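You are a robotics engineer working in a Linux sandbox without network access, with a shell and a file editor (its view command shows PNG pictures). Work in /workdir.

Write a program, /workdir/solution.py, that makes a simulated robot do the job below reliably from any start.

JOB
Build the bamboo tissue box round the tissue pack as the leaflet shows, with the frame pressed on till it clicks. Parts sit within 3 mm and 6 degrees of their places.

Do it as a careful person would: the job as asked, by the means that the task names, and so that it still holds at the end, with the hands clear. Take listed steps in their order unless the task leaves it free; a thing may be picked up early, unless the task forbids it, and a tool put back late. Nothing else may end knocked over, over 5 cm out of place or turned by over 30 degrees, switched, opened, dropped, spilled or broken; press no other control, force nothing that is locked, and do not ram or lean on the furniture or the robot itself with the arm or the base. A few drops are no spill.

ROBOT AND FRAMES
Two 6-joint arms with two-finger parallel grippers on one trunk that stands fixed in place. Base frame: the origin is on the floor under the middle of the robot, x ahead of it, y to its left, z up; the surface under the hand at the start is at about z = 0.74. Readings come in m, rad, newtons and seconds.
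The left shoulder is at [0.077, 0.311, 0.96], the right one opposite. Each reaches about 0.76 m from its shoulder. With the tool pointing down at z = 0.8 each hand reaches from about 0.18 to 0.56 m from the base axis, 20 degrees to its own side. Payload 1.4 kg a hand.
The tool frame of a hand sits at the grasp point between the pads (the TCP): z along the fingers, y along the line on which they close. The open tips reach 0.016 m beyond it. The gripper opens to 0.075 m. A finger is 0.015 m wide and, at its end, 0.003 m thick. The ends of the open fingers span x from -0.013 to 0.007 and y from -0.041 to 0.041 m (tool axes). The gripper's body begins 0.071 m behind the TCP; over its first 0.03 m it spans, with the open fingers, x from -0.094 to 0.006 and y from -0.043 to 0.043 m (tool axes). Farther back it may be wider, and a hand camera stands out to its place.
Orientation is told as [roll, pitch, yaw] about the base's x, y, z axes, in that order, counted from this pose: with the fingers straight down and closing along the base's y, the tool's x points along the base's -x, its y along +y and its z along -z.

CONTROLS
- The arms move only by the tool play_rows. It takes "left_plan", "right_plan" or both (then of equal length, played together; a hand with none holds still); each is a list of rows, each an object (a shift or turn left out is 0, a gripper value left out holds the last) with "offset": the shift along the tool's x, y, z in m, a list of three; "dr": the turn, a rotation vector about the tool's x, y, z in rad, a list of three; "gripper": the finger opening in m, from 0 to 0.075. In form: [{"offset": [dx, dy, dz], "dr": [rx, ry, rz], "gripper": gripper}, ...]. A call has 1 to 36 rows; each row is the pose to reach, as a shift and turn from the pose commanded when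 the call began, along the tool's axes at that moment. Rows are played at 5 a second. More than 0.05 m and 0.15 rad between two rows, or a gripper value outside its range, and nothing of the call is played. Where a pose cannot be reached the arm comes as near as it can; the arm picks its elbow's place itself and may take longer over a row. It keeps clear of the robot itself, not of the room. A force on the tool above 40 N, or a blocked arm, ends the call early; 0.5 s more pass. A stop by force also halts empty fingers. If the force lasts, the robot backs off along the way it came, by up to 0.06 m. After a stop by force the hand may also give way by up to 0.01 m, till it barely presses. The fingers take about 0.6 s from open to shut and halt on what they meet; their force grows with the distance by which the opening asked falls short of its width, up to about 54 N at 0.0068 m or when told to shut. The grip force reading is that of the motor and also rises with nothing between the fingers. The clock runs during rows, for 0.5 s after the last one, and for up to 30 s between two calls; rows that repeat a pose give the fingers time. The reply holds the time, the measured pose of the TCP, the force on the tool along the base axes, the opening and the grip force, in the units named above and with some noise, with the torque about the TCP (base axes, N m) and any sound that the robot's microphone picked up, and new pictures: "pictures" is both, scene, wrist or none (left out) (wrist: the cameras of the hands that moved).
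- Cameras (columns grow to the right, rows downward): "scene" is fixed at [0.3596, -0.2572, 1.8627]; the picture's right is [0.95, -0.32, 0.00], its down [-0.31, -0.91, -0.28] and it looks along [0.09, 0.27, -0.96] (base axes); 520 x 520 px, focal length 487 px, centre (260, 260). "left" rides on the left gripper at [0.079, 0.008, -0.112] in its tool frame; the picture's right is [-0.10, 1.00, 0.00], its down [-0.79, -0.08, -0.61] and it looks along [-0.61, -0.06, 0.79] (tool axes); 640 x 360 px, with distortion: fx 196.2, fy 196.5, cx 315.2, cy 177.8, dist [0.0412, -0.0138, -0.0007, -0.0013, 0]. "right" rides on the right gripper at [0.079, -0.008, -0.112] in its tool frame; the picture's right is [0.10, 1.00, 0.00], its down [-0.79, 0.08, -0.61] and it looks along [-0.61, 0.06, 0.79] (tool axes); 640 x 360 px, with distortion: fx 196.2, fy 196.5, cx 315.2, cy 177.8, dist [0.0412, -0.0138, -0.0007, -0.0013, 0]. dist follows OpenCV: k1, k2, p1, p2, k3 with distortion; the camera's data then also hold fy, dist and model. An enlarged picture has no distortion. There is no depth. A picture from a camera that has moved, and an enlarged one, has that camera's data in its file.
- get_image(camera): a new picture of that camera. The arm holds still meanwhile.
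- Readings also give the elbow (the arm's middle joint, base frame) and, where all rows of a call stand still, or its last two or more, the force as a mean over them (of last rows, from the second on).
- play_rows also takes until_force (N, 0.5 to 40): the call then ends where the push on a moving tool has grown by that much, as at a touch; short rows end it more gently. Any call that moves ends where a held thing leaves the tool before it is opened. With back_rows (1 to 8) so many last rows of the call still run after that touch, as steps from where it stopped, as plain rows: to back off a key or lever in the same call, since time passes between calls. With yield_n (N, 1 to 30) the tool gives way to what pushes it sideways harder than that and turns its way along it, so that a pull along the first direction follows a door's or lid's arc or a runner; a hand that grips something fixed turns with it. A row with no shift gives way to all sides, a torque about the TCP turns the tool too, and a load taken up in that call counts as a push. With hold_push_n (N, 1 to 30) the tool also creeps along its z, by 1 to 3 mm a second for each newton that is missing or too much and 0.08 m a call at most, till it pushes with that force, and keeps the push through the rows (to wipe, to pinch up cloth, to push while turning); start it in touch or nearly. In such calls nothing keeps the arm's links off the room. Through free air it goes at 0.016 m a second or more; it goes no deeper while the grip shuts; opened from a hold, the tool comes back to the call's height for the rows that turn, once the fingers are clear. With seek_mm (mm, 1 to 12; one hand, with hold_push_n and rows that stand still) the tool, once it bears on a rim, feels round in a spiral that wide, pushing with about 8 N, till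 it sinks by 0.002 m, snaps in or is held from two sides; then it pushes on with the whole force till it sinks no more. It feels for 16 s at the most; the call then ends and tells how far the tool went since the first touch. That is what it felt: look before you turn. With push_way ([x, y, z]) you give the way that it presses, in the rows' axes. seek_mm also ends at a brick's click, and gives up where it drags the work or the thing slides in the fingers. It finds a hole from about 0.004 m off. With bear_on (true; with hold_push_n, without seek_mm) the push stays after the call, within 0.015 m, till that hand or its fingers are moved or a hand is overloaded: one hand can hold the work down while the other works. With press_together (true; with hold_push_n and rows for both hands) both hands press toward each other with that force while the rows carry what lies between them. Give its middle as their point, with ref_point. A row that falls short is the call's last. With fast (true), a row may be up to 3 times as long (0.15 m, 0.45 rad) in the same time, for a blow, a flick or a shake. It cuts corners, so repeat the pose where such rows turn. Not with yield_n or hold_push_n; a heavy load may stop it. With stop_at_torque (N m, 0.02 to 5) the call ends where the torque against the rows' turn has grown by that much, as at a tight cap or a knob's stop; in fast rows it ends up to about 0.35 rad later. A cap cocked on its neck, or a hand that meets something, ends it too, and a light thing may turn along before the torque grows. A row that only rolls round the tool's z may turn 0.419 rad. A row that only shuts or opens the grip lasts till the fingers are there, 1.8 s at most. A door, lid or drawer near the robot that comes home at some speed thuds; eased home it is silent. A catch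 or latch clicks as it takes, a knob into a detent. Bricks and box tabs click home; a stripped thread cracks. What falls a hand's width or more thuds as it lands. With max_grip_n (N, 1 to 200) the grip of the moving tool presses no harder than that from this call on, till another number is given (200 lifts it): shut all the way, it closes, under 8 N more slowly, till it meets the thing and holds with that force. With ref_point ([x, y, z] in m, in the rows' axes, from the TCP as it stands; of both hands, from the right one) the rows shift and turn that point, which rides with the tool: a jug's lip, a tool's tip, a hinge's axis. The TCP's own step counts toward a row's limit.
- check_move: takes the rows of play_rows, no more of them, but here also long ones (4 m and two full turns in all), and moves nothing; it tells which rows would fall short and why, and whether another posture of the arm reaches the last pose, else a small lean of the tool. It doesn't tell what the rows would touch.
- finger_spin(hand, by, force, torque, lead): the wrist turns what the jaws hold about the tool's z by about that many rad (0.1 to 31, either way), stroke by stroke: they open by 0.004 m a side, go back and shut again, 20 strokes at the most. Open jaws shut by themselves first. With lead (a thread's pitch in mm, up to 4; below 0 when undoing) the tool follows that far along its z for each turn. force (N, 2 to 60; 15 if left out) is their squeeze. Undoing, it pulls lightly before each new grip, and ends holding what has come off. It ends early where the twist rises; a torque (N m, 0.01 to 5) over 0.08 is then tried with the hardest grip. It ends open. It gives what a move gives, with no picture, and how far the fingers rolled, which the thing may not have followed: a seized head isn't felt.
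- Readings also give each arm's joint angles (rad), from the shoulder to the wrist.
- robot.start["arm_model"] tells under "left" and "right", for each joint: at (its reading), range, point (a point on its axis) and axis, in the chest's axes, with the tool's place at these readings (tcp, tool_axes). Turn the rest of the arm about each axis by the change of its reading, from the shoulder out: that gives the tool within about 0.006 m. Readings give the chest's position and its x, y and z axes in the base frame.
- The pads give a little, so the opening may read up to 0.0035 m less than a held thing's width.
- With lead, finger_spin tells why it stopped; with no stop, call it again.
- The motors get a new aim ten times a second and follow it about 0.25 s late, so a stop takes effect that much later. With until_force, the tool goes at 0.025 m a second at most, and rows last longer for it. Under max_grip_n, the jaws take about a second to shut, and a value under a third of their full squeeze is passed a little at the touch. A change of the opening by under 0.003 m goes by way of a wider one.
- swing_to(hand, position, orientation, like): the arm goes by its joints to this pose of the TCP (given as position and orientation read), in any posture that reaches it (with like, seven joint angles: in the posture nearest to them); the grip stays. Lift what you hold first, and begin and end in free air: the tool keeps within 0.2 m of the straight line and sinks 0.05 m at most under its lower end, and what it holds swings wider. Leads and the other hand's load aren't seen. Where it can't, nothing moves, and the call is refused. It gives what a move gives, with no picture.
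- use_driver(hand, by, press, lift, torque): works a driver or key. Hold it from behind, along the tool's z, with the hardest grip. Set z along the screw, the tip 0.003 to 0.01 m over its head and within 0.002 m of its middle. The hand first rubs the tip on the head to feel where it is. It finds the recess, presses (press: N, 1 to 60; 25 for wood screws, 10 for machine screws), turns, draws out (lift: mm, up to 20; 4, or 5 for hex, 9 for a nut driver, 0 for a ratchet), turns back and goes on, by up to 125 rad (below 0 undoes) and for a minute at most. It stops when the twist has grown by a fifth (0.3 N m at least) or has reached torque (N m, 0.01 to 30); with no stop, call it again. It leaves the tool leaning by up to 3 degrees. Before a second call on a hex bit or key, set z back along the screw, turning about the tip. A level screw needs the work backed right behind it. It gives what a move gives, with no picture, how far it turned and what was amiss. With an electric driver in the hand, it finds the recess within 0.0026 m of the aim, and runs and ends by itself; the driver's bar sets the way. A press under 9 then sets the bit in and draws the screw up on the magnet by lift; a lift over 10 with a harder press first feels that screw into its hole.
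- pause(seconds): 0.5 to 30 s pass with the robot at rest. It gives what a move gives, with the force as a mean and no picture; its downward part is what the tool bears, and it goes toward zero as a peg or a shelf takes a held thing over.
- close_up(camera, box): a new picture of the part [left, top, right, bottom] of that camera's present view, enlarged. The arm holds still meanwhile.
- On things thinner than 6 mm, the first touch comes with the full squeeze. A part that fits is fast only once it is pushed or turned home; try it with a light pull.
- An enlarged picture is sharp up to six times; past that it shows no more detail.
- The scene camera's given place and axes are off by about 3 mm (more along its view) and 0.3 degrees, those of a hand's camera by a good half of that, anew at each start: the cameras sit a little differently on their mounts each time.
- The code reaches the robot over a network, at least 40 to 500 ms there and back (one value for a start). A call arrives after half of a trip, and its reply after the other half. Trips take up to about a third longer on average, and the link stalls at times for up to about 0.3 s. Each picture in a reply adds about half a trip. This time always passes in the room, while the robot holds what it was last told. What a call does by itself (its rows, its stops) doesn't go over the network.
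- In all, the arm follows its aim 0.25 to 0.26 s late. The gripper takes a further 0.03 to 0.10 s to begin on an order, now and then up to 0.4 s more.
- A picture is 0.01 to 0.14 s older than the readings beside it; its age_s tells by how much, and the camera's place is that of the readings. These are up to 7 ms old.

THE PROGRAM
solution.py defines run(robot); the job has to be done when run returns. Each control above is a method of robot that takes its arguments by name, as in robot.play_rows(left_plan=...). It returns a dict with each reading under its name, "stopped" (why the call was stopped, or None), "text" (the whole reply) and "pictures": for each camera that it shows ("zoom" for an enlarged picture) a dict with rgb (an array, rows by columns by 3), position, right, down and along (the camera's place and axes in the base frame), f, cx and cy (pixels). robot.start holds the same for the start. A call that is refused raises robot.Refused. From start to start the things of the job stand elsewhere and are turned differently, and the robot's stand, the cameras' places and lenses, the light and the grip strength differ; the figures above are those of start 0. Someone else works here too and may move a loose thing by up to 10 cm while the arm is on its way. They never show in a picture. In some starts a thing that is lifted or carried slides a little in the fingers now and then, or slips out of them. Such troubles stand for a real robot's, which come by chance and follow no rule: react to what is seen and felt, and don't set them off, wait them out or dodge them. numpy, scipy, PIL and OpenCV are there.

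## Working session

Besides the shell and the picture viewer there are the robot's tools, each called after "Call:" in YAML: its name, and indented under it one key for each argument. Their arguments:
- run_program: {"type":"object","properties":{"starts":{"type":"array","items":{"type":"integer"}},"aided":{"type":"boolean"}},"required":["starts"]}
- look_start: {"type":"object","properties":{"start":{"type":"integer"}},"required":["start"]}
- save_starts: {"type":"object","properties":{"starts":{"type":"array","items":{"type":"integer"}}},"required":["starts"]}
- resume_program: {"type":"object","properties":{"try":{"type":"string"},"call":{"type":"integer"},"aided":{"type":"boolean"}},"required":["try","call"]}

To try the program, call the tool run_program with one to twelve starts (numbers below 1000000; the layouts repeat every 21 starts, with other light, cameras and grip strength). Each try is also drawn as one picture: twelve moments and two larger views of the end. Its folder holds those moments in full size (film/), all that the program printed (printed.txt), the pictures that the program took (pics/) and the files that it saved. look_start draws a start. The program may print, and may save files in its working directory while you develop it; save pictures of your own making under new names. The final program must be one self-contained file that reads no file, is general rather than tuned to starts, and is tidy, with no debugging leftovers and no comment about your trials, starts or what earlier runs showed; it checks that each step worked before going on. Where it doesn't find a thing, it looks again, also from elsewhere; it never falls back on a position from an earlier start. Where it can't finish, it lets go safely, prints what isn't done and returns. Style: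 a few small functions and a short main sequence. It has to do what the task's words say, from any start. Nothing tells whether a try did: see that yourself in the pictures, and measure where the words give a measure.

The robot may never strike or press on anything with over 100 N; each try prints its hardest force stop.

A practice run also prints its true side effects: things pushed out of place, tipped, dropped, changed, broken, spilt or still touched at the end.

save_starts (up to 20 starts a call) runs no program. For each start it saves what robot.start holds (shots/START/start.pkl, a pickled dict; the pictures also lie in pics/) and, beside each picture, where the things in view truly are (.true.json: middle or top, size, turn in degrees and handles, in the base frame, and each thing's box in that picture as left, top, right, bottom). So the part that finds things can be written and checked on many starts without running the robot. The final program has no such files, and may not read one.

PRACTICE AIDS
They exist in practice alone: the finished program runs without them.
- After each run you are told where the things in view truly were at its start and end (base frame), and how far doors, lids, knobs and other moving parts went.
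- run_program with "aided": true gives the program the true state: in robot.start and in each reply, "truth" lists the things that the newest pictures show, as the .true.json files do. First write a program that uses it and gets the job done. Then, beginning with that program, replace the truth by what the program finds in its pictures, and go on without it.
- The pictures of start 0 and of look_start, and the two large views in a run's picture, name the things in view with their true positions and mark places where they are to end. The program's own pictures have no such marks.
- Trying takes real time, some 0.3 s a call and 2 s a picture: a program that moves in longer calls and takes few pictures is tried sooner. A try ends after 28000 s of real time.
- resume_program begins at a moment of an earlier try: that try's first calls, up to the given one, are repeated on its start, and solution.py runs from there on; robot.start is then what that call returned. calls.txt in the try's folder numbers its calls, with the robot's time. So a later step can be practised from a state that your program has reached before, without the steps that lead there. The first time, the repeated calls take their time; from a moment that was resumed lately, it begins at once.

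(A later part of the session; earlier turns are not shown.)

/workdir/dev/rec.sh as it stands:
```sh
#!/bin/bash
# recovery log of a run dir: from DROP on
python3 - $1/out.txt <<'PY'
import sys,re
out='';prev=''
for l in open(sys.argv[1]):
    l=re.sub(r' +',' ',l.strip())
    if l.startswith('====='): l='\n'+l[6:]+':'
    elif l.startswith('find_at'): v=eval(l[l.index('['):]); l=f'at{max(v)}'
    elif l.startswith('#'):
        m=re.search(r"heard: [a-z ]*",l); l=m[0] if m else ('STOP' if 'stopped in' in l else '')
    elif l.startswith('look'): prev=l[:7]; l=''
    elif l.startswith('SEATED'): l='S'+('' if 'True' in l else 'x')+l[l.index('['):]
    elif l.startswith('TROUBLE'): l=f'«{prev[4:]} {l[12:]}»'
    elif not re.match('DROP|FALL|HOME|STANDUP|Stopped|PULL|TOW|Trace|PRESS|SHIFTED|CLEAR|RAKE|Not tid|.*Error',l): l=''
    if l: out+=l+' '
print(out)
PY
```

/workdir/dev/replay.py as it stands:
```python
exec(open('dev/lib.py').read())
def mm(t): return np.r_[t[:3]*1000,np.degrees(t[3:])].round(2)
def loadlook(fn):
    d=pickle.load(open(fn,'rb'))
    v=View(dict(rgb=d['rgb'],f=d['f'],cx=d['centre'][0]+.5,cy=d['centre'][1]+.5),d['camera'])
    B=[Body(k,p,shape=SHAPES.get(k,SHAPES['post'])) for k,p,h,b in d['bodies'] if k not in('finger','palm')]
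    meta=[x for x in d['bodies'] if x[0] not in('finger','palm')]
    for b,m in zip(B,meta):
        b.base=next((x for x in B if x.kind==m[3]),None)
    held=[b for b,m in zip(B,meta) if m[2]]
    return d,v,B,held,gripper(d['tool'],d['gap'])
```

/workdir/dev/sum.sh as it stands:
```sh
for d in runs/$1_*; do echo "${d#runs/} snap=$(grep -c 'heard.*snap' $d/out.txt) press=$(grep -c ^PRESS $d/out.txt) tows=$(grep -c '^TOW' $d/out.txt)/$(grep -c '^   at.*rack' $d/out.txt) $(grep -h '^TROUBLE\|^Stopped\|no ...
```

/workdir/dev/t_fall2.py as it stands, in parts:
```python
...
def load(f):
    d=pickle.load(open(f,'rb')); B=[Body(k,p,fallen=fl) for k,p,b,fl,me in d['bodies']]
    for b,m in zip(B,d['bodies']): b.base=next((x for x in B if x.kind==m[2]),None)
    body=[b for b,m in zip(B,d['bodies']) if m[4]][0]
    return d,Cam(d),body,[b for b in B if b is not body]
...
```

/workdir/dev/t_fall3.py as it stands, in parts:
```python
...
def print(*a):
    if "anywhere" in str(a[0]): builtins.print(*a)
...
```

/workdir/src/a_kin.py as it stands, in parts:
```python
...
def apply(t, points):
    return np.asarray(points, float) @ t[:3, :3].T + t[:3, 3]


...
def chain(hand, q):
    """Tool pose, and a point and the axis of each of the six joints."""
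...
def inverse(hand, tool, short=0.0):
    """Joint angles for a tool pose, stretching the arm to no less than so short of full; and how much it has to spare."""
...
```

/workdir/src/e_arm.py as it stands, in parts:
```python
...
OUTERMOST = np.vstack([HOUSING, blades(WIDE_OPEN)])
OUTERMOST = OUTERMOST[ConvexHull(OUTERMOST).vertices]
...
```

```bash
cd /workdir && bash dev/sum.sh 036 | cut -c1-420; for s in 9 12 17; do echo == $s; dev/rec.sh runs/036_start$s | tail -n 14 | cut -c1-500; done
```

```text
036_start10 snap=0 press=0 tows=0/0  2 the post slipped out; 1 the post faces another way; 2 the post slipped out;
036_start11 snap=0 press=0 tows=0/0  4 the post slipped out;
036_start12 snap=0 press=0 tows=0/0  1 the post slipped out; 1 the post faces another way; 3 the post slipped out; 1 the post has been moved; 1 the post faces another way; 4 the post does not go in; 1 as the post does not go in. Not done: post.;
036_start13 snap=0 press=0 tows=0/0  4 the post slipped out;
036_start14 snap=0 press=0 tows=0/0  2 the post slipped out; 3 the post faces another way; 2 the post slipped out;
036_start15 snap=0 press=0 tows=0/0  4 the post slipped out;
036_start16 snap=0 press=0 tows=0/0  1 the board slipped out; 3 the post slipped out; 1 the post faces another way; 1 the post slipped out;
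036_start17 snap=0 press=0 tows=0/0  2 the board slipped out; 1 the pack does not sit in its place; 4 the post slipped out; 4 the post is not where it was; 1 as the post is not where it was. Not done: post.;
036_start18 snap=0 press=0 tows=0/0  1 the board is not where it was; 3 the post slipped out; 1 the post faces another way; 1 the post slipped out;
036_start19 snap=0 press=0 tows=0/0  4 the post slipped out; 1 the post faces another way;
036_start20 snap=0 press=0 tows=0/0  1 the pack is not where it was; 4 the post slipped out;
036_start9 snap=0 press=0 tows=0/0  2 the post slipped out; 1 the post is not where it was; 2 the post slipped out; 4 the post is not where it was; 1 as the post is not where it was. Not done: post.;
== 9
STOP STOP 
pack: PULL left [ -26.92 -100.46 0. ] 0.75 PULL left [-94.4 -54.5 0. ] 0.8 S[ 0.6 -0.5 0.2 -0.1 -0.4 0. ] 
post: DROP post 1 «035 post slipped out» at(0.85, 2) FALL 1 True true [338. 216. 794.] tilt 0 sep 55 err [-6. -1. 10.] from drop 5 
post: S[-0.3 -0.5 0. -0.4 0.1 0. ] 
post: DROP post 4 heard: thud «044 post slipped out» at(0.82, 18) at(0.33, 2) at(0.6, 2) at(0.89, 6) FALL 2 True true [363. 265. 796.] tilt 10 sep 57 err [-9. 8. -1.] from drop 13 
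post: «046 post is not where it was» at(0.89, 7) FALL 3 True true [363. 265. 796.] tilt 10 sep 57 err [-8. 4. 2.] from drop 9 
post: S[-0.1 -1. -2.2 -0.6 0.4 0.3] 
post: DROP post 5 heard: thud «055 post slipped out» at(0.44, 6) at(0.36, 2) at(0.34, 5) at(0.3, 7) FALL 4 False true [372. 305. 804.] tilt 0 sep 70 err [ -9. -14. 0.] from drop 16 at(0.46, 8) at(0.35, 2) at(0.29, 4) at(0.27, 6) FALL 5 False true [372. 305. 804.] tilt 0 sep 70 err [ -9. -14. 0.] from drop 16 
post: DROP post 1 «058 post slipped out» at(0.39, 6) at(0.35, 2) at(0.28, 4) at(0.31, 7) FALL 6 False true [372. 305. 804.] tilt 0 sep 67 err [ -9. -14. 0.] from drop 16 at(0.91, 6) FALL 7 True true [390. 372. 794.] tilt 0 sep 85 err [-10. -1. 10.] from drop 10 at(0.44, 7) at(0.34, 2) at(0.3, 4) at(0.3, 8) FALL 8 False true [372. 305. 804.] tilt 0 sep 67 err [ -9. -14. 0.] from drop 16 
post: S[-0. 0.5 -0.5 -0.3 -0.4 -0. ] 
post: «065 post is not where it was» at(0.32, 1) at(0.45, 9) at(0.3, 5) at(0.27, 5) FALL 9 False true [372. 305. 804.] tilt 0 sep 236 err [-13. -13. 7.] from drop 18 at(0.33, 1) at(0.46, 4) at(0.34, 4) at(0.3, 5) FALL 10 False true [372. 305. 804.] tilt 0 sep 236 err [-13. -13. 7.] from drop 18 
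post: «066 post is not where it was» at(0.33, 2) at(0.45, 4) at(0.32, 4) at(0.25, 6) FALL 11 False true [372. 305. 804.] tilt 0 sep 236 err [-13. -13. 7.] from drop 18 at(0.35, 3) at(0.46, 4) at(0.31, 5) at(0.27, 5) FALL 12 False true [372. 305. 804.] tilt 0 sep 236 err [-13. -13. 7.] from drop 18 
post: «067 post is not where it was» at(0.32, 1) at(0.44, 5) at(0.32, 4) at(0.29, 7) FALL 13 False true [372. 305. 804.] tilt 0 sep 236 err [-13. -13. 7.] from drop 18 at(0.34, 5) at(0.47, 3) at(0.32, 3) at(0.27, 5) FALL 14 False true [372. 305. 804.] tilt 0 sep 236 err [-13. -13. 7.] from drop 18 
post: «068 post is not where it was» Stopped, as the post is not where it was. Not done: post. 
== 12
post: DROP post 10 heard: thud «024 post slipped out» at(0.08, 1) at(0.53, 8) at(0.33, 7) at(0.41, 24) FALL 1 True true [450. 99. 750.] tilt 90 sep 109 err [ 3. -6. 0.] from drop 73 
post: STANDUP left 0.49 True -0.76 S[-0.5 0.3 -1.5 0.1 0.2 -0.5] «032 post faces another way» 
post: S[ 0.5 0. -0.4 -0.4 0.5 0.2] 
post: DROP post 4 heard: thud «041 post slipped out» at(0.18, 4) at(0.46, 2) at(0.54, 6) at(0.78, 27) FALL 2 True true [549. 273. 761.] tilt 108 sep 83 err [ 4. -4. -11.] from drop 70 
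post: STANDUP left 0.46 False -0.96 SHIFTED post STANDUP left 0.46 True -0.92 S[-0.4 0.7 -0.2 -0.1 -0.1 -0.2] S[ 0.2 -0.1 -1.3 -0.6 0.1 0.1] 
post: DROP post 0 «060 post slipped out» at(0.87, 8) FALL 3 True true [518. 206. 794.] tilt 0 sep 61 err [ 4. -6. 10.] from drop 7 
post: S[ 0.6 1.6 3.1 -0. -0.3 -0.6] 
post: DROP post 3 «069 post slipped out» at(0.31, 3) at(0.47, 7) at(0.38, 7) at(0.47, 18) FALL 4 False true [500. 215. 768.] tilt 90 sep 231 err [ 13. -57. 36.] from drop 59 at(0.31, 4) at(0.53, 6) at(0.37, 8) at(0.47, 18) FALL 5 True true [500. 215. 768.] tilt 90 sep 231 err [ 10. -11. 0.] from drop 59 
post: STANDUP left 0.45 False -1.0 «070 post has been moved» at(0.62, 5) at(0.5, 8) at(0.38, 6) at(0.39, 14) FALL 6 False true [500. 215. 768.] tilt 90 sep 231 err [ 7. -7. -5.] from drop 10 at(0.59, 5) at(0.49, 6) at(0.38, 7) at(0.4, 2) FALL 7 True true [500. 215. 768.] tilt 90 sep 231 err [ 10. -11. 0.] from drop 10 
post: STANDUP left 0.45 False -1.0 «072 post faces another way» at(0.96, 1) FALL 8 True true [500. 215. 768.] tilt 90 sep 231 err [ 4. -6. -2.] from drop 7 
post: STANDUP left 0.45 False -1.0 STOP STOP STANDUP left 0.46 True -0.92 «084 post does not go in» 
post: STANDUP left 0.0 False -1.0 STOP STOP STANDUP left 0.46 True -0.92 S[ 0.2 0.7 0.1 -0.2 -0.1 -0.2] «099 post does not go in» 
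post: «104 post does not go in» 
post: «109 post does not go in» Stopped, as the post does not go in. Not done: post. S[-0.1 -0.1 -0.5 -0.3 -0.2 0.1] 
== 17
STOP «013 board slipped out» at(0.81, 7) heard: thud «016 board slipped out» at(0.26, 28) 
pack: S[-2.1 -0.1 -0.1 0.1 0.4 0. ] S[-2. -0.1 0.1 0.1 0.4 -0. ] «028 pack does not sit in its place» at(0.96, 6) 
pack: HOME? pack [-1.2 -1.3 0.1 -0.2 0.4 0.1] 
post: DROP post 10 heard: thud «033 post slipped out» at(0.35, 23) at(0.52, 10) at(0.19, 5) at(0.32, 2) FALL 1 True true [343. 142. 750.] tilt 90 sep 131 err [ -4. -10. 0.] from drop 30 
post: STANDUP left 0.45 False -1.0 STOP STOP STANDUP left 0.66 True -0.88 S[-0.1 0.1 -0.1 0.2 0.1 -0.3] S[ 0.1 -0.3 0.1 -0.6 0.5 -0.1] 
post: DROP post 4 heard: thud «052 post slipped out» at(0.47, 7) at(0.53, 9) at(0.9, 2) FALL 2 True true [422. 250. 794.] tilt 0 sep 46 err [-4. -9. 0.] from drop 28 
post: S[ 0.4 -0.4 -1.7 -0.5 0.3 0.2] 
post: DROP post 4 heard: thud «061 post slipped out» at(0.17, 6) at(0.53, 7) at(0.49, 6) at(0.38, 3) FALL 3 False true [422. 259. 768.] tilt 90 sep 96 err [10. 21. 36.] from drop 24 at(0.18, 7) at(0.47, 3) at(0.47, 6) at(0.37, 3) FALL 4 False true [422. 259. 768.] tilt 90 sep 96 err [10. 21. 36.] from drop 24 
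post: DROP post 2 «064 post slipped out» at(0.24, 4) at(0.47, 3) at(0.48, 6) at(0.4, 4) FALL 5 False true [422. 259. 768.] tilt 90 sep 99 err [13. 20. 27.] from drop 25 at(0.9, 6) FALL 6 True true [457. 354. 794.] tilt 0 sep 78 err [-4. -9. 10.] from drop 9 at(0.23, 5) at(0.48, 10) at(0.47, 6) at(0.4, 6) FALL 7 False true [422. 259. 768.] tilt 90 sep 99 err [13. 20. 27.] from drop 25 
post: S[-0.2 0.9 0.2 -0.3 -0.5 0.2] 
post: «071 post is not where it was» at(0.17, 1) at(0.52, 11) at(0.49, 6) at(0.31, 2) FALL 8 False true [422. 259. 768.] tilt 90 sep 214 err [14. 21. 21.] from drop 26 at(0.18, 1) at(0.52, 9) at(0.48, 6) at(0.32, 2) FALL 9 False true [422. 259. 768.] tilt 90 sep 214 err [14. 21. 21.] from drop 26 
post: «072 post is not where it was» at(0.17, 1) at(0.5, 11) at(0.48, 6) at(0.32, 3) FALL 10 False true [422. 259. 768.] tilt 90 sep 214 err [14. 21. 21.] from drop 26 at(0.17, 1) at(0.52, 10) at(0.5, 6) at(0.32, 3) FALL 11 False true [422. 259. 768.] tilt 90 sep 214 err [14. 21. 21.] from drop 26 
post: «073 post is not where it was» at(0.17, 1) at(0.51, 11) at(0.49, 6) at(0.32, 2) FALL 12 False true [422. 259. 768.] tilt 90 sep 214 err [14. 21. 21.] from drop 26 at(0.18, 1) at(0.53, 11) at(0.49, 6) at(0.33, 5) FALL 13 False true [422. 259. 768.] tilt 90 sep 214 err [14. 21. 21.] from drop 26 
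post: «074 post is not where it was» Stopped, as the post is not where it was. Not done: post. 
```

```bash
cd /workdir && export OMP_NUM_THREADS=1 OPENBLAS_NUM_THREADS=1 && awk '/look078/,/look099/' runs/036_start12/out.txt | grep -v '^    #\|find_at\|still\|TRUTH' | cut -c1-260 | head -120
```

```text
  look078 l tool [ 0.4  0.6  1.1 -0.3  0.2  0.1] | post 0.94/93 [-0.6 -0.6  0.3  0.6  0.2 -0.2]
grooves [0.94 0.92 0.92 0.94] [0.12 0.49 0.49 0.12]
grooves [0.79 0.76 0.65 0.72] [0.73 0.74 0.55 0.53]
   at [ 0.  -0.1 -0.3 -0.2  0.2  0.1] post -0.0 0
   wide post 0.93 0.94 2.0 [ 0.  -0.1 -0.5  0.  -0.4 -0. ]
  look079 l tool [-0.3 -0.9  0.5 -0.1  0.3 -0.2] | post 0.93/80 [0.  0.2 0.2 0.4 0.1 0. ] || inhand true [-2.4  2.7  9.1] est [ 2.7 -0.1 10.6] tilt 90
grooves [0.94 0.91 0.92 0.94] [0.15 0.48 0.48 0.15]
grooves [0.62 0.48 0.48 0.62] [0.16 0.47 0.47 0.16]
   wide post 0.89 0.9 0.7 [ 0.1 -0.1 -0.3  0.1 -0.6 -0.1]
  look080 l tool [-1.2  0.8 -0.6 -0.1  0.5  0.3] | stand 0.86/182 [ 1.2  0.1  0.  -0.   0.  -0.1] | post 0.89/57 [-0.1 -0.1 -0.  -0.  -0.2 -0. ] || inhand true [5.8 6.3 8.6] est [ 2.8 -0.  10.9] tilt 0
   wide post 0.93 0.94 0.6 [-0.1 -0.1 -0.   0.1 -0.9 -0. ]
  look081 l tool [-0.5 -0.1 -0.4 -0.  -0.  -0. ] | stand 0.92/189 [ 0.7  0.4 -0.   0.   0.   0. ] | post 0.93/59 [-0.  -0.1  0.   0.  -0.3 -0.1] || inhand true [4.6 6.1 8.8] est [ 2.7 -0.1 10.9] tilt 0
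   tried [ 1.1 -0.5  0.2] grip [-0.1 -0.1 -0.2  0.1 -0.4 -0. ]
   down 3 top 11.0 off [0. 0. 0.] [-5.6  1.8 10.6  0.6  2.   0.3] [-3.6  0.2  5.8]
   tried [ 0.3  0.1 -0.2] grip [-0.1 -0.1 -0.2  0.1 -0.4 -0. ]
   down 3 top 11.2 off [-0.9  0.5 -0.1] [-5.5  1.5 10.8  0.3  1.7  0.1] [-0.6  1.2  4.1]
   tried [ 0.6 -0.3 -0.1] grip [-0.1 -0.1 -0.2  0.1 -0.4 -0. ]
   down 3 top 10.9 off [-1.3 -0.1 -0. ] [-6.9  0.4 10.5  0.5  1.7  0.3] [-2.5 -1.   4.5]
   wide post 0.93 0.94 1.1 [-0.  -0.1 -0.   0.1 -0.9  0. ]
  look082 l tool [-0.  -1.  -0.3  0.1  0.  -0.2] | stand 0.91/190 [ 0.1  0.5  0.  -0.  -0.  -0.1] | post 0.93/60 [-0.  -0.1  0.   0.1 -0.3 -0.1] || inhand true [5.  5.6 8.5] est [ 2.7 -0.1 10.9] tilt 0
   tried [-0.1  0.3  0. ] grip [-0.2 -0.1 -0.2  0.1 -0.4  0. ]
   down 3 top 10.7 off [-1.7  0.6  0. ] [-6.9  2.7 10.3  0.6  1.9  0. ] [-3.1 -1.3  6. ]
   tried [-1.3 -0.7  0.1] grip [-0.2 -0.1 -0.2  0.1 -0.4  0. ]
   down 3 top 10.6 off [-1.9 -0.3 -0. ] [-6.9  1.  10.2  0.5  1.7  0.2] [-2.  -0.7  4. ]
   tried [-0.6  1.2 -0. ] grip [-0.2 -0.1 -0.2  0.1 -0.4  0. ]
   down 3 top 10.7 off [-0.9  2.   0.2] [-6.   3.3 10.4  0.4  1.7  0.1] [-0.9  0.   4.5]
   wide post 0.89 0.89 1.0 [ 0.  -0.  -0.1  0.  -0.8  0.1]
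  look083 l tool [ 0.3 -0.4  0.1 -0.   0.  -0. ] | stand 0.91/190 [-0.1  0.1  0.  -0.  -0.  -0. ] | post 0.89/60 [-0.1 -0.  -0.   0.2 -0.2 -0.1] || inhand true [5.5 4.9 9.3] est [ 2.8 -0.1 10.9] tilt 0
   tried [ 0.  -1.8  0.2] grip [-0.1 -0.  -0.2  0.  -0.4  0.1]
   down 3 top 10.8 off [-0.7 -1.7  0.1] [-6.4  0.  10.3  0.6  1.9  0.2] [-1.7  0.7  4.8]
   tried [-0.5  2.1 -0.4] grip [-0.1 -0.  -0.2  0.  -0.4  0.1]
   down 3 top 10.9 off [-0.6  2.4 -0.5] [-5.4  3.5 10.5  0.5  1.6 -0.2] [0.1 0.1 4.4]
   tried [-1.3  0.1  0.4] grip [-0.1 -0.  -0.2  0.  -0.4  0.1]
   down 3 top 11.2 off [-2.5  0.1  0.4] [-8.4  1.4 10.9  0.5  1.7  0.5] [-0.2  0.8  2.7]
   wide post 0.89 0.89 0.7 [ 0.1  0.  -0.2  0.  -0.7  0.1]
  look084 l tool [-0.2  0.6  0.  -0.  -0.   0. ] | stand 0.90/190 [ 0.1 -0.3  0.   0.   0.  -0. ] | post 0.89/61 [-0.1  0.  -0.   0.1 -0.2 -0.1] || inhand true [5.4 5.6 9. ] est [ 2.8 -0.  10.9] tilt 0
   tried [ 1.7  1.6 -0. ] grip [-0.1  0.  -0.2  0.  -0.3  0.1]
   down 3 top 10.8 off [0.3 1.2 0.1] [-6.   3.  10.3  0.6  2.1  0.2] [-0.1  0.6  4.5]
   tried [-1.5 -1.1 -0.3] grip [-0.1  0.  -0.2  0.  -0.3  0.1]
   down 3 top 11.1 off [-1.3 -1.9 -0.2] [-5.9 -0.  10.7  0.6  1.6 -0.1] [-2.5  0.8  4.5]
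   tried [-0.3 -1.4  0.2] grip [-0.1  0.  -0.2  0.  -0.3  0.1]
   down 3 top 10.8 off [-0.6 -2.   0.1] [-6.7 -0.5 10.4  0.7  1.7  0.3] [-0.4 -0.4  4.3]
TROUBLE the post does not go in
SURVEY missing [] []
===== post
STANDUP left 0.0 False -1.0
   wide post 0.94 0.94 3.9 [ 1.8  0.1 -0.2 -0.1  0.3  0. ]
  look085 l tool [0.1 1.8 2.  0.2 0.  0.3] | post 0.94/81 [ 0.1  1.5  0.8  0.2 -0.1 -0.1] || inhand true [ 6.9 -3.7 15.1] est [ 4.3  0.  11.1] tilt 90
STANDUP left 0.46 True -0.92
  look086 l tool [ 1.1 -1.2  0.6 -0.2 -0.2 -0.1] | post 0.95/66 [ 0.4 -0.7  2.1 -0.9  0.2  0.1]
  look087 l tool [-0.3  0.5  0.1  0.2  0.3  0.1] | post 0.94/93 [ 0.2 -0.2  2.5 -0.1  1.   0.2]
grooves [0.94 0.93 0.93 0.95] [0.11 0.49 0.49 0.11]
grooves [0.78 0.73 0.72 0.76] [0.76 0.75 0.64 0.63]
   at [-0.7  0.9  1.   0.4  0.3  0.1] post -0.7 0
   wide post 0.88 0.93 11.3 [ 2.4 -0.2 -2.2  0.1  0.4 -0.2]
  look088 l tool [-1.   0.5  2.1  0.2 -0.   0.1] | post 0.88/80 [-0.3  1.2  1.2 -0.4  0.   0.2] || inhand true [ 4.2 -3.5 15.4] est [ 2.9 -0.1 10.9] tilt 90
grooves [0.9  0.86 0.87 0.9 ] [0.14 0.53 0.53 0.14]
grooves [0.66 0.52 0.52 0.66] [0.14 0.49 0.49 0.14]
   wide post 0.89 0.91 5.9 [ 2.1 -0.1 -1.3  0.  -0.3  0. ]
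  look089 l tool [ 2.4 -0.4 -5.1 -0.2 -0.5 -0.3] | stand 0.88/178 [-1.1 -1.3  0.   0.   0.  -0.4] | post 0.89/55 [-0.9 -0.4 -1.4 -0.1  0.2 -0. ] || inhand true [5.6 5.8 5.3] est [ 2.9 -0.1 11.6] tilt 0
   wide post 0.91 0.94 7.6 [ 2.1 -0.1 -1.1  0.1 -0.5 -0. ]
  look090 l tool [ 0.3  0.2 -0.2 -0.   0.1  0.1] | stand 0.86/209 [ 0.2 -0.3  0.   0.   0.  -0.1] | post 0.91/58 [-0.9 -0.3 -1.5 -0.1  0.1 -0.1] || inhand true [6.  5.9 5.9] est [ 3.  -0.1 11.6] tilt 1
   tried [ 0.6 -1.   0.3] grip [ 0.1 -0.1  0.5  0.1 -0.4 -0. ]
   down 3 top 2.8 off [0. 0. 0.] [-0.5 -0.5  2.7  0.1  0.2  0.3] [-0.5  0.9  1.6]
   down -2 top 0.2 off [0. 0. 0.] [-1.5 -0.2  0.1  0.3  0.5  0.4] [-3.9  0.8  3.7]
  look091 l tool [ 0.1 -0.5 -0.3  0.  -0.  -0.2] | stand 0.87/168 [-0.3  0.2  0.  -0.  -0.   0.2] | post 0.95/59 [ 0.3  0.2  0.1 -0.1  0.1  0.1]
SEATED post True [ 0.2  0.7  0.1 -0.2 -0.1 -0.2]
PLAN post ('left', 0.01, array([ 0. ,  0. , 63.6]), 0.0) None
  look092 l tool [-0.5 -0.2  1.2  0.1  0.1  0.1] | stand 0.98/93 [-0.   0.4  0.  -0.   0.   0.1]
  look093 l tool [-0.3 -0.2 -0.1 -0.  -0.  -0. ] | post 0.89/65 [-0.2  0.  -0.   0.1  0.  -0.6]
grooves [0.89 0.84 0.79 0.84] [0.81 0.58 0.3  0.57]
   at [ 0.6  0.6  1.1  0.  -0.1  0.1] post -0.7 0
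   wide post 0.89 0.92 1.9 [-0.1  0.7  1.9 -0.8  0.7  0. ]
  look094 l tool [-0.  -0.2 -0.6  0.   0.   0. ] | post 0.89/70 [-0.7 -0.5 -0.2  0.2  0.8 -0.1] || inhand true [-5.4  4.5 28. ] est [ 0.3  0.3 28. ] tilt 1
   wide post 0.94 0.94 0.0 [ 0.5  0.5  0.6 -0.5  0.3 -0. ]
  look095 l tool [ 0.4  0.7 -0.1 -0.4 -0.3  0.2] | board 0.89/95 [-0.3 -0.5 -0.   0.   0.  -0.7] | post 0.94/62 [ 0.8  0.1 -0.2 -0.3 -0.5  0. ] || inhand true [ 1.5 -6.  27.7] est [ 0.2  0.2 28. ] tilt 1
   wide post 0.91 0.91 0.1 [ 0.5  0.4  0.6 -0.5  0.3 -0. ]
  look096 l tool [-0.6  0.1 -0.4 -0.5 -0.1 -0. ] | board 0.85/88 [ 0.5 -0.1  0.  -0.  -0.   0.1] | post 0.91/62 [ 0.7  0.1 -0.2 -0.2 -0.4  0. ] || inhand true [ 0.6 -6.5 27.9] est [ 0.2  0.1 28. ] tilt 0
   tried [-0.1 -0.1 -0.2] grip [ 0.3  0.4  0.9 -0.4  0.1 -0. ]
   down 3 top 12.4 off [0. 0. 0.] [ 0.1 -0.4 12.3 -0.2 -0.3 -0.2] [0.  1.  0.5]
   tried [0.3 0.  0.1] grip [ 0.3  0.4  0.9 -0.4  0.1 -0. ]
   down 3 top 12.1 off [0.2 0.3 0.2] [ 0.5 -0.1 12.1 -0.2 -0.3  0.1] [-1.2  0.2  0.1]
   tried [-0.1  0.7  0.2] grip [ 0.3  0.4  0.9 -0.4  0.1 -0. ]
   down 3 top 11.7 off [-0.6  0.6  0.1] [ 0.1  0.3 11.6 -0.2 -0.3  0.2] [-0.2 -0.6  0.8]
   wide post 0.95 0.94 -0.1 [ 0.4  0.2  1.  -0.3  0.4 -0.1]
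  look097 l tool [ 0.1  0.3 -0.4 -0.3 -0.   0. ] | board 0.87/88 [-0.1 -0.2 -0.   0.   0.  -0.1] | post 0.95/61 [ 0.6  0.2 -0.2 -0.1 -0.4  0.1] || inhand true [ 1.1 -6.  27.8] est [ 0.2  0.1 28. ] tilt 0
   tried [-0.8 -0.8  0.2] grip [ 0.3  0.3  0.9 -0.3  0.2 -0.1]
   down 3 top 12.7 off [-0.9 -0.5  0. ] [-0.2 -0.8 12.6 -0.   0.1  0.2] [-0.4  2.3 -0.3]
   tried [ 0.3  0.8 -0.1] grip [ 0.3  0.3  0.9 -0.3  0.2 -0.1]
   down 3 top 10.9 off [1.  0.5 0.1] [ 0.2  0.7 10.9  0.1 -0.1 -0.1] [-0.5 -0.3  1.2]
   tried [0.6 0.3 0.1] grip [ 0.3  0.3  0.9 -0.3  0.2 -0.1]
   down 3 top 11.1 off [ 1.4 -0.2  0.2] [ 0.7  0.3 11.1  0.1 -0.1  0.1] [-0.2  1.   0.8]
   wide post 0.93 0.93 2.0 [ 0.7  0.2  0.6 -0.3  0.5 -0. ]
  look098 l tool [-0.   0.  -0.4 -0.  -0.  -0. ] | board 0.91/88 [ 0. -0. -0. -0. -0.  0.] | post 0.93/61 [ 0.5  0.3 -0.2 -0.1 -0.3  0. ] || inhand true [ 1.4 -6.1 27.9] est [ 0.2  0.  28. ] tilt 1
   tried [ 0.1 -1.5  0. ] grip [ 0.3  0.2  0.9 -0.3  0.1 -0. ]
   down 3 top 12.8 off [ 0.4 -2.2  0.1] [-0.  -1.4 12.7  0.   0.   0. ] [-0.2  0.   0. ]
   tried [-1.   0.3  0.1] grip [ 0.3  0.2  0.9 -0.3  0.1 -0. ]
   down 3 top 11.6 off [-1.1  0.3  0.3] [-1.3  0.4 11.6  0.   0.   0.1] [ 0.2 -0.1  0.1]
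   tried [ 1.3 -0.3 -0.2] grip [ 0.3  0.2  0.9 -0.3  0.1 -0. ]
   down 3 top 11.4 off [ 1.6 -0.6 -0.3] [ 1.3 -0.3 11.4 -0.  -0.1 -0.2] [-0.3 -0.3  0.1]
   wide post 0.94 0.93 0.1 [ 0.7  0.2  0.5 -0.2  0.5 -0. ]
  look099 l tool [-0.1 -0.   0.  -0.1 -0.  -0. ] | board 0.92/88 [ 0.1  0.   0.  -0.  -0.   0.1] | post 0.94/62 [ 0.7  0.4 -0.1  0.  -0.4  0. ] || inhand true [ 0.8 -6.2 27.1] est [ 0.3  0.  27.9] tilt 1
```

```bash
cd /workdir && export OMP_NUM_THREADS=1 OPENBLAS_NUM_THREADS=1 && grep -h 'anywhere\|FALL' runs/036_start9/out.txt | head -18 | cut -c1-150; grep -h 'anywhere\|FALL' runs/036_start17/out.txt | head -18| cut -c1-150; python3 dev/t_fall5.py 036_start9/fall04:0 036_start17/fall03:0 036_start12/fall04:0 | cut -c1-200
```

```text
FALL 1 True true [338. 216. 794.] tilt 0 sep 55 err [-6. -1. 10.] from drop 5
FALL 2 True true [363. 265. 796.] tilt 10 sep 57 err [-9.  8. -1.] from drop 13
FALL 3 True true [363. 265. 796.] tilt 10 sep 57 err [-8.  4.  2.] from drop 9
   anywhere post 0.2 0.14 [384.4  349.38 771.15] False
   anywhere post 0.41 0.41 [787.47 289.73 749.7 ] True
   anywhere post 0.47 0.47 [825.26 312.24 758.95] False
   anywhere post 0.45 0.45 [387.65 366.19 778.41] False
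   anywhere post 0.43 0.43 [798.28 100.6  746.33] True
   anywhere post 0.42 0.42 [804.49  35.82 761.18] True
FALL 4 False true [372. 305. 804.] tilt 0 sep 70 err [ -9. -14.   0.] from drop 16
   anywhere post 0.45 0.42 [364.2  295.39 769.39] False
   anywhere post 0.44 0.44 [790.18 291.45 751.98] True
   anywhere post 0.47 0.47 [825.51 312.2  758.25] False
   anywhere post 0.44 0.44 [797.5  100.44 748.02] True
   anywhere post 0.42 0.42 [804.77  35.65 760.54] True
   anywhere post 0.17 0.17 [804.17  32.33 747.47] False
FALL 5 False true [372. 305. 804.] tilt 0 sep 70 err [ -9. -14.   0.] from drop 16
   anywhere post 0.29 0.22 [383.43 348.7  772.47] False
   anywhere board 0.85 0.85 [382.06 482.3  732.98] True
   anywhere board 0.84 0.84 [382.07 482.4  732.75] True
   anywhere board 0.45 0.45 [366.47 497.12 741.83] True
   anywhere board 0.39 0.39 [366.05 498.42 738.38] True
   anywhere board 0.56 0.11 [ 496.84 -231.56  812.61] True
   anywhere board 0.49 0.18 [ 504.95 -244.61  835.89] True
   anywhere post 0.82 0.83 [360.32 165.12 742.94] False
   anywhere post 0.59 0.59 [339.58 136.5  734.32] True
   anywhere post 0.56 0.56 [334.96 124.23 767.02] True
   anywhere post 0.54 0.54 [321.55 103.86 765.96] True
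   anywhere post 0.54 0.54 [323.37 106.82 751.22] True
   anywhere post 0.82 0.83 [359.91 163.69 748.48] False
FALL 1 True true [343. 142. 750.] tilt 90 sep 131 err [ -4. -10.   0.] from drop 30
FALL 2 True true [422. 250. 794.] tilt 0 sep 46 err [-4. -9.  0.] from drop 28
   anywhere post 0.46 0.19 [444.35 271.67 759.72] False
   anywhere post 0.47 0.38 [430.14 238.3  764.65] True
   anywhere post 0.3 0.28 [354.     5.92 771.4 ] False
   anywhere post 0.45 0.42 [338.88 -16.9  815.07] False
036_start9/fall04 [372. 305. 804.] 0 drop [363.623 291.795 768.   ]
('   anywhere', 'post', np.float64(0.22), np.float64(0.2), array([358.957, 279.197, 770.513]), np.False_)
('   anywhere', 'post', np.float64(0.41), np.float64(0.41), array([787.467, 289.73 , 749.695]), np.True_)
('   anywhere', 'post', np.float64(0.47), np.float64(0.47), array([827.009, 312.657, 754.246]), np.False_)
('   anywhere', 'post', np.float64(0.43), np.float64(0.43), array([798.283, 100.596, 746.333]), np.True_)
('   anywhere', 'post', np.float64(0.43), np.float64(0.43), array([804.418,  35.794, 761.225]), np.True_)
('   anywhere', 'post', np.float64(0.21), np.float64(0.21), array([805.45 ,  32.053, 749.026]), np.False_)
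2595.2 0.289056495384242
036_start17/fall03 [422. 259. 768.] 90 drop [432.662 280.873 768.   ]
('   anywhere', 'post', np.float64(0.56), np.float64(0.42), array([448.55 , 284.297, 758.065]), np.False_)
('   anywhere', 'post', np.float64(0.5), np.float64(0.42), array([432.573, 244.063, 765.112]), np.True_)
('   anywhere', 'post', np.float64(0.3), np.float64(0.28), array([354.002,   5.924, 771.405]), np.False_)
('   anywhere', 'post', np.float64(0.49), np.float64(0.43), array([285.679, -70.406, 816.7  ]), np.False_)
('   anywhere', 'post', np.float64(0.47), np.float64(0.47), array([408.862, 225.876, 773.661]), np.True_)
('   anywhere', 'post', np.float64(0.51), np.float64(0.51), array([445.547, 274.642, 755.231]), np.False_)
2606.9 0.6334685244948893
036_start12/fall04 [500. 215. 768.] 90 drop [513.529 158.077 768.   ]
('   anywhere', 'post', np.float64(0.53), np.float64(0.53), array([512.11 , 247.856, 773.766]), np.False_)
('   anywhere', 'post', np.float64(0.65), np.float64(0.62), array([502.45 , 241.085, 765.859]), np.False_)
('   anywhere', 'post', np.float64(0.3), np.float64(0.21), array([538.271, 142.316, 767.749]), np.False_)
('   anywhere', 'post', np.float64(0.47), np.float64(0.47), array([793.519, 148.079, 749.366]), np.True_)
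('   anywhere', 'post', np.float64(0.3), np.float64(0.3), array([795.245, 143.075, 745.121]), np.False_)
('   anywhere', 'post', np.float64(0.37), np.float64(0.37), array([800.831, 182.609, 749.192]), np.False_)
2602.7 0.5532106199626984
```

View /tmp/a.jpg

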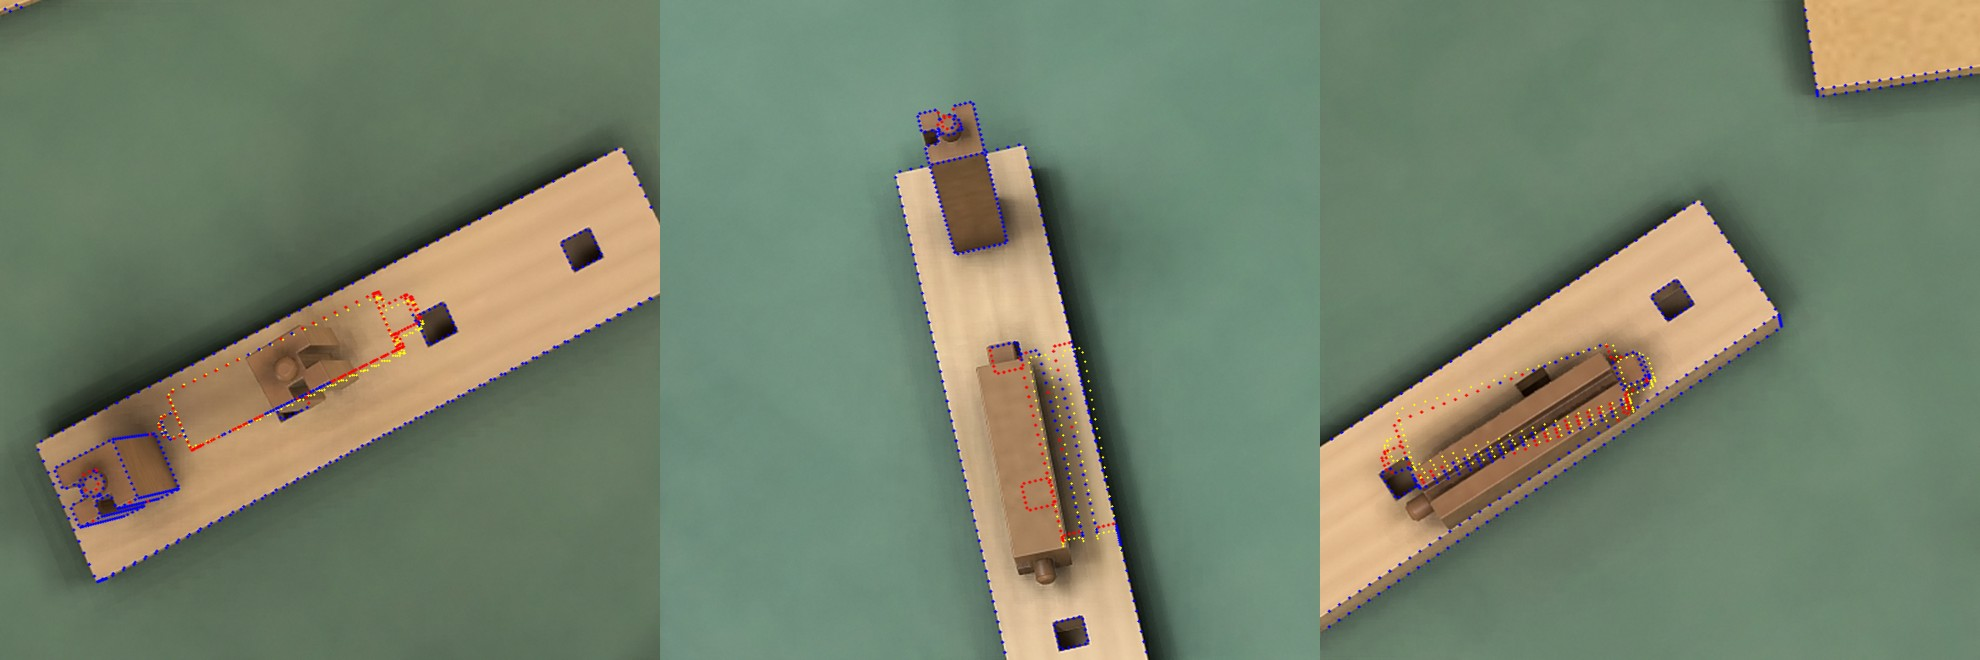

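```bash
cd /workdir && awk '/look094/,/look097/' runs/036_start12/out.txt | cut -c1-520 | head -40; grep -l 'fall.* short\|out of reach' runs/03[0-6]_*/out.txt | wc -l;  ls -d runs/03[0-6]_*/out.txt | wc -l
```

```text
  look094 l tool [-0.  -0.2 -0.6  0.   0.   0. ] | post 0.89/70 [-0.7 -0.5 -0.2  0.2  0.8 -0.1] || inhand true [-5.4  4.5 28. ] est [ 0.3  0.3 28. ] tilt 1
    #597 t1080.5 play_ l n36  [0.215, -0.0177, 0.9506] F [0.4, -1.8, 0.0] gap 0.0194 57.0 
    #598 t1082.1 play_ l n5  [0.2031, -0.0253, 0.8624] F [-0.7, -0.5, 0.4] gap 0.0194 56.8 
   wide post 0.94 0.94 0.0 [ 0.5  0.5  0.6 -0.5  0.3 -0. ]
  look095 l tool [ 0.4  0.7 -0.1 -0.4 -0.3  0.2] | board 0.89/95 [-0.3 -0.5 -0.   0.   0.  -0.7] | post 0.94/62 [ 0.8  0.1 -0.2 -0.3 -0.5  0. ] || inhand true [ 1.5 -6.  27.7] est [ 0.2  0.2 28. ] tilt 1
    #601 t1085.9 play_ l n6  [0.2034, -0.0264, 0.8411] F [-1.0, -1.3, 1.0] gap 0.0192 56.8 
   wide post 0.91 0.91 0.1 [ 0.5  0.4  0.6 -0.5  0.3 -0. ]
  look096 l tool [-0.6  0.1 -0.4 -0.5 -0.1 -0. ] | board 0.85/88 [ 0.5 -0.1  0.  -0.  -0.   0.1] | post 0.91/62 [ 0.7  0.1 -0.2 -0.2 -0.4  0. ] || inhand true [ 0.6 -6.5 27.9] est [ 0.2  0.1 28. ] tilt 0
    #604 t1088.6 play_ l n1  [0.2044, -0.0265, 0.8396] F [0.1, 0.3, 0.3] gap 0.0192 57.1 
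   tried [-0.1 -0.1 -0.2] grip [ 0.3  0.4  0.9 -0.4  0.1 -0. ]
    #605 t1089.7 play_ l n3  [0.2042, -0.0268, 0.8389] F [0.0, 1.0, 0.5] gap 0.0192 56.7 ["left hand out of reach, approached as far as the arm can: row 2 (row 2: the arm would meet the robot's body; short by 0.006 m and 0.0 rad)"]
   down 3 top 12.4 off [0. 0. 0.] [ 0.1 -0.4 12.3 -0.2 -0.3 -0.2] [0.  1.  0.5]
    #606 t1090.6 play_ l n1  [0.2041, -0.0261, 0.8411] F [0.2, 0.4, -1.7] gap 0.0192 57.2 
    #607 t1091.4 swing l n0  [0.2041, -0.0263, 0.8409] F [-0.5, 0.2, -1.5] gap 0.0192 56.8 
    #608 t1092.2 play_ l n1  [0.2041, -0.0263, 0.8409] F [0.0, -0.8, -1.6] gap 0.0192 57.5 
    #609 t1093.1 play_ l n1  [0.2048, -0.0268, 0.8389] F [-0.8, 0.3, -0.2] gap 0.0192 56.8 
   tried [0.3 0.  0.1] grip [ 0.3  0.4  0.9 -0.4  0.1 -0. ]
    #610 t1094.1 play_ l n3  [0.2048, -0.0269, 0.8386] F [-1.2, 0.2, 0.1] gap 0.0192 56.6 ["left hand out of reach, approached as far as the arm can: row 2 (row 2: the arm would meet the robot's body; short by 0.006 m and 0.0 rad)"]
   down 3 top 12.1 off [0.2 0.3 0.2] [ 0.5 -0.1 12.1 -0.2 -0.3  0.1] [-1.2  0.2  0.1]
    #611 t1095.1 play_ l n1  [0.2045, -0.0266, 0.8403] F [0.1, 0.8, -1.5] gap 0.0192 57.5 
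    #612 t1096.0 swing l n0  [0.2046, -0.0268, 0.8404] F [0.3, 0.6, -1.3] gap 0.0192 57.2 
    #613 t1096.8 play_ l n1  [0.2046, -0.0268, 0.8404] F [0.0, -0.2, -0.1] gap 0.0192 56.7 
    #614 t1097.6 play_ l n1  [0.2049, -0.0261, 0.8394] F [0.0, -1.2, -0.4] gap 0.0192 56.9 
   tried [-0.1  0.7  0.2] grip [ 0.3  0.4  0.9 -0.4  0.1 -0. ]
    #615 t1098.7 play_ l n3  [0.2047, -0.0264, 0.8381] F [-0.2, -0.6, 0.8] gap 0.0192 56.6 ["left hand out of reach, approached as far as the arm can: row 2 (row 2: the arm would meet the robot's body; short by 0.004 m and 0.0 rad)"]
   down 3 top 11.7 off [-0.6  0.6  0.1] [ 0.1  0.3 11.6 -0.2 -0.3  0.2] [-0.2 -0.6  0.8]
    #616 t1099.6 play_ l n1  [0.2046, -0.0251, 0.8399] F [0.3, -0.2, -2.6] gap 0.0192 57.4 
    #617 t1100.4 swing l n0  [0.2048, -0.0256, 0.8404] F [0.1, -0.4, -0.9] gap 0.0192 57.2 
    #618 t1101.3 play_ l n1  [0.2045, -0.027, 0.8411] F [-0.5, 1.5, 0.2] gap 0.0192 56.8 
   wide post 0.95 0.94 -0.1 [ 0.4  0.2  1.  -0.3  0.4 -0.1]
  look097 l tool [ 0.1  0.3 -0.4 -0.3 -0.   0. ] | board 0.87/88 [-0.1 -0.2 -0.   0.   0.  -0.1] | post 0.95/61 [ 0.6  0.2 -0.2 -0.1 -0.4  0.1] || inhand true [ 1.1 -6.  27.8] est [ 0.2  0.1 28. ] tilt 0
6
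72
```

```bash
cd /workdir && export OMP_NUM_THREADS=1 OPENBLAS_NUM_THREADS=1; for f in $(grep -l 'out of reach' runs/02[4-9]_*/out.txt runs/03[0-6]_*/out.txt); do echo $f $(grep -c 'out of reach' $f); grep -m2 'out of reach' $f | sed 's/hand out of reach, approached as far as the arm can//' | cut -c1-330; done; python3 - <<'EOF'
exec(open('dev/replay.py').read())
d=pickle.load(open('runs/036_start12/look096.pkl','rb')); print(d['tool'])
q=inverse('left',d['tool'])[0]; print(q, chain('left',q)[1])
print(apply(d['tool'],OUTERMOST))
EOF
grep -n "HOUSING\|LINK" src/b_shapes.py; grep -l "PLATFORM\|robot's body" dev/*.py
```

```text
runs/024_start31/out.txt 5
TROUBLE the frame is out of reach
TROUBLE the frame is out of reach
runs/024_start48/out.txt 2
    #39 t124.4 play_ r n24  [0.1178, -0.0046, 0.9135] F [0.2, 1.8, 0.6] gap 0.0747 0.1 ["right : row 22 (row 22: the arm would meet the robot's body; short by 0.009 m and 0.035 rad)"]
    #53 t163.6 play_ r n23  [0.1184, -0.0057, 0.9139] F [0.3, 1.0, 0.0] gap 0.0747 0.0 ["right : row 21 (row 21: the arm would meet the robot's body; short by 0.008 m and 0.017 rad)"]
runs/024_start54/out.txt 6
    #21 t72.8 play_ l n26  [0.0888, -0.0487, 0.9237] F [0.0, -1.7, 0.3] gap 0.0749 0.1 ["left : row 23 (row 23: the arm would meet the robot's body; short by 0.019 m and 0.052 rad)"]
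TROUBLE the frame is out of reach
runs/025_start34/out.txt 1
TROUBLE the way is out of reach
runs/025_start48/out.txt 1
    #39 t105.6 play_ r n24  [0.1181, -0.0053, 0.9136] F [0.1, 1.7, 0.4] gap 0.0747 0.1 ["right : row 22 (row 22: the arm would meet the robot's body; short by 0.009 m and 0.035 rad)"]
runs/026_start111/out.txt 2
    #39 t100.7 play_ r n23  [0.1185, -0.0062, 0.9115] F [0.3, 0.7, 0.5] gap 0.0751 0.1 ["right : row 21 (row 21: the arm would meet the robot's body; short by 0.004 m and 0.017 rad)"]
    #53 t135.6 play_ r n23  [0.118, -0.0065, 0.9135] F [0.2, 1.1, 0.4] gap 0.0751 0.0 ["right : row 21 (row 21: the arm would meet the robot's body; short by 0.004 m and 0.017 rad)"]
runs/030_start112/out.txt 1
TROUBLE the way is out of reach
runs/031_start135/out.txt 1
TROUBLE the way is out of reach
runs/036_start12/out.txt 36
    #605 t1089.7 play_ l n3  [0.2042, -0.0268, 0.8389] F [0.0, 1.0, 0.5] gap 0.0192 56.7 ["left : row 2 (row 2: the arm would meet the robot's body; short by 0.006 m and 0.0 rad)"]
    #610 t1094.1 play_ l n3  [0.2048, -0.0269, 0.8386] F [-1.2, 0.2, 0.1] gap 0.0192 56.6 ["left : row 2 (row 2: the arm would meet the robot's body; short by 0.006 m and 0.0 rad)"]
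[[ 0.703  0.711 -0.007  0.222]
 [ 0.711 -0.703  0.008 -0.011]
 [ 0.001 -0.011 -1.     0.835]
 [ 0.     0.     0.     1.   ]]
[ 1.204  0.495  1.797  0.86   1.567 -1.147] [[ 0.06   0.3    0.96 ]
 [ 0.067  0.281  0.96 ]
 [ 0.112  0.164  1.192]
 [ 0.192 -0.044  1.076]
 [ 0.192 -0.044  1.002]
 [ 0.192 -0.044  1.002]]
[[ 0.125 -0.049  0.946]
 [ 0.186 -0.11   0.945]
 [ 0.15  -0.044  1.026]
 [ 0.193 -0.086  1.025]
 [ 0.192 -0.002  1.026]
 [ 0.235 -0.044  1.025]
 [ 0.278  0.072  0.968]
 [ 0.277  0.072  0.944]
 [ 0.306  0.043  0.967]
 [ 0.306  0.044  0.943]
 [ 0.19   0.014  0.82 ]
 [ 0.198  0.022  0.82 ]
 [ 0.11  -0.036  0.883]
 [ 0.182  0.037  0.883]
 [ 0.11  -0.036  0.894]
 [ 0.183  0.037  0.894]
 [ 0.247 -0.043  0.819]
 [ 0.255 -0.035  0.819]
 [ 0.199 -0.124  0.882]
 [ 0.271 -0.051  0.882]
 [ 0.199 -0.124  0.893]
 [ 0.271 -0.051  0.893]]
217:HOUSING = np.vstack([lattice((-95, -43, -110), (7, 43, -68), 15), lattice((-74, -30, -190), (-14, 30, -125), 15),
219:LINK = 0.04 * np.array([(0, 0, -1)] + [(0.8 * math.cos(a), 0.8 * math.sin(a), -0.6) for a in np.arange(8) * math.pi / 4])
dev/solution_034.py
```

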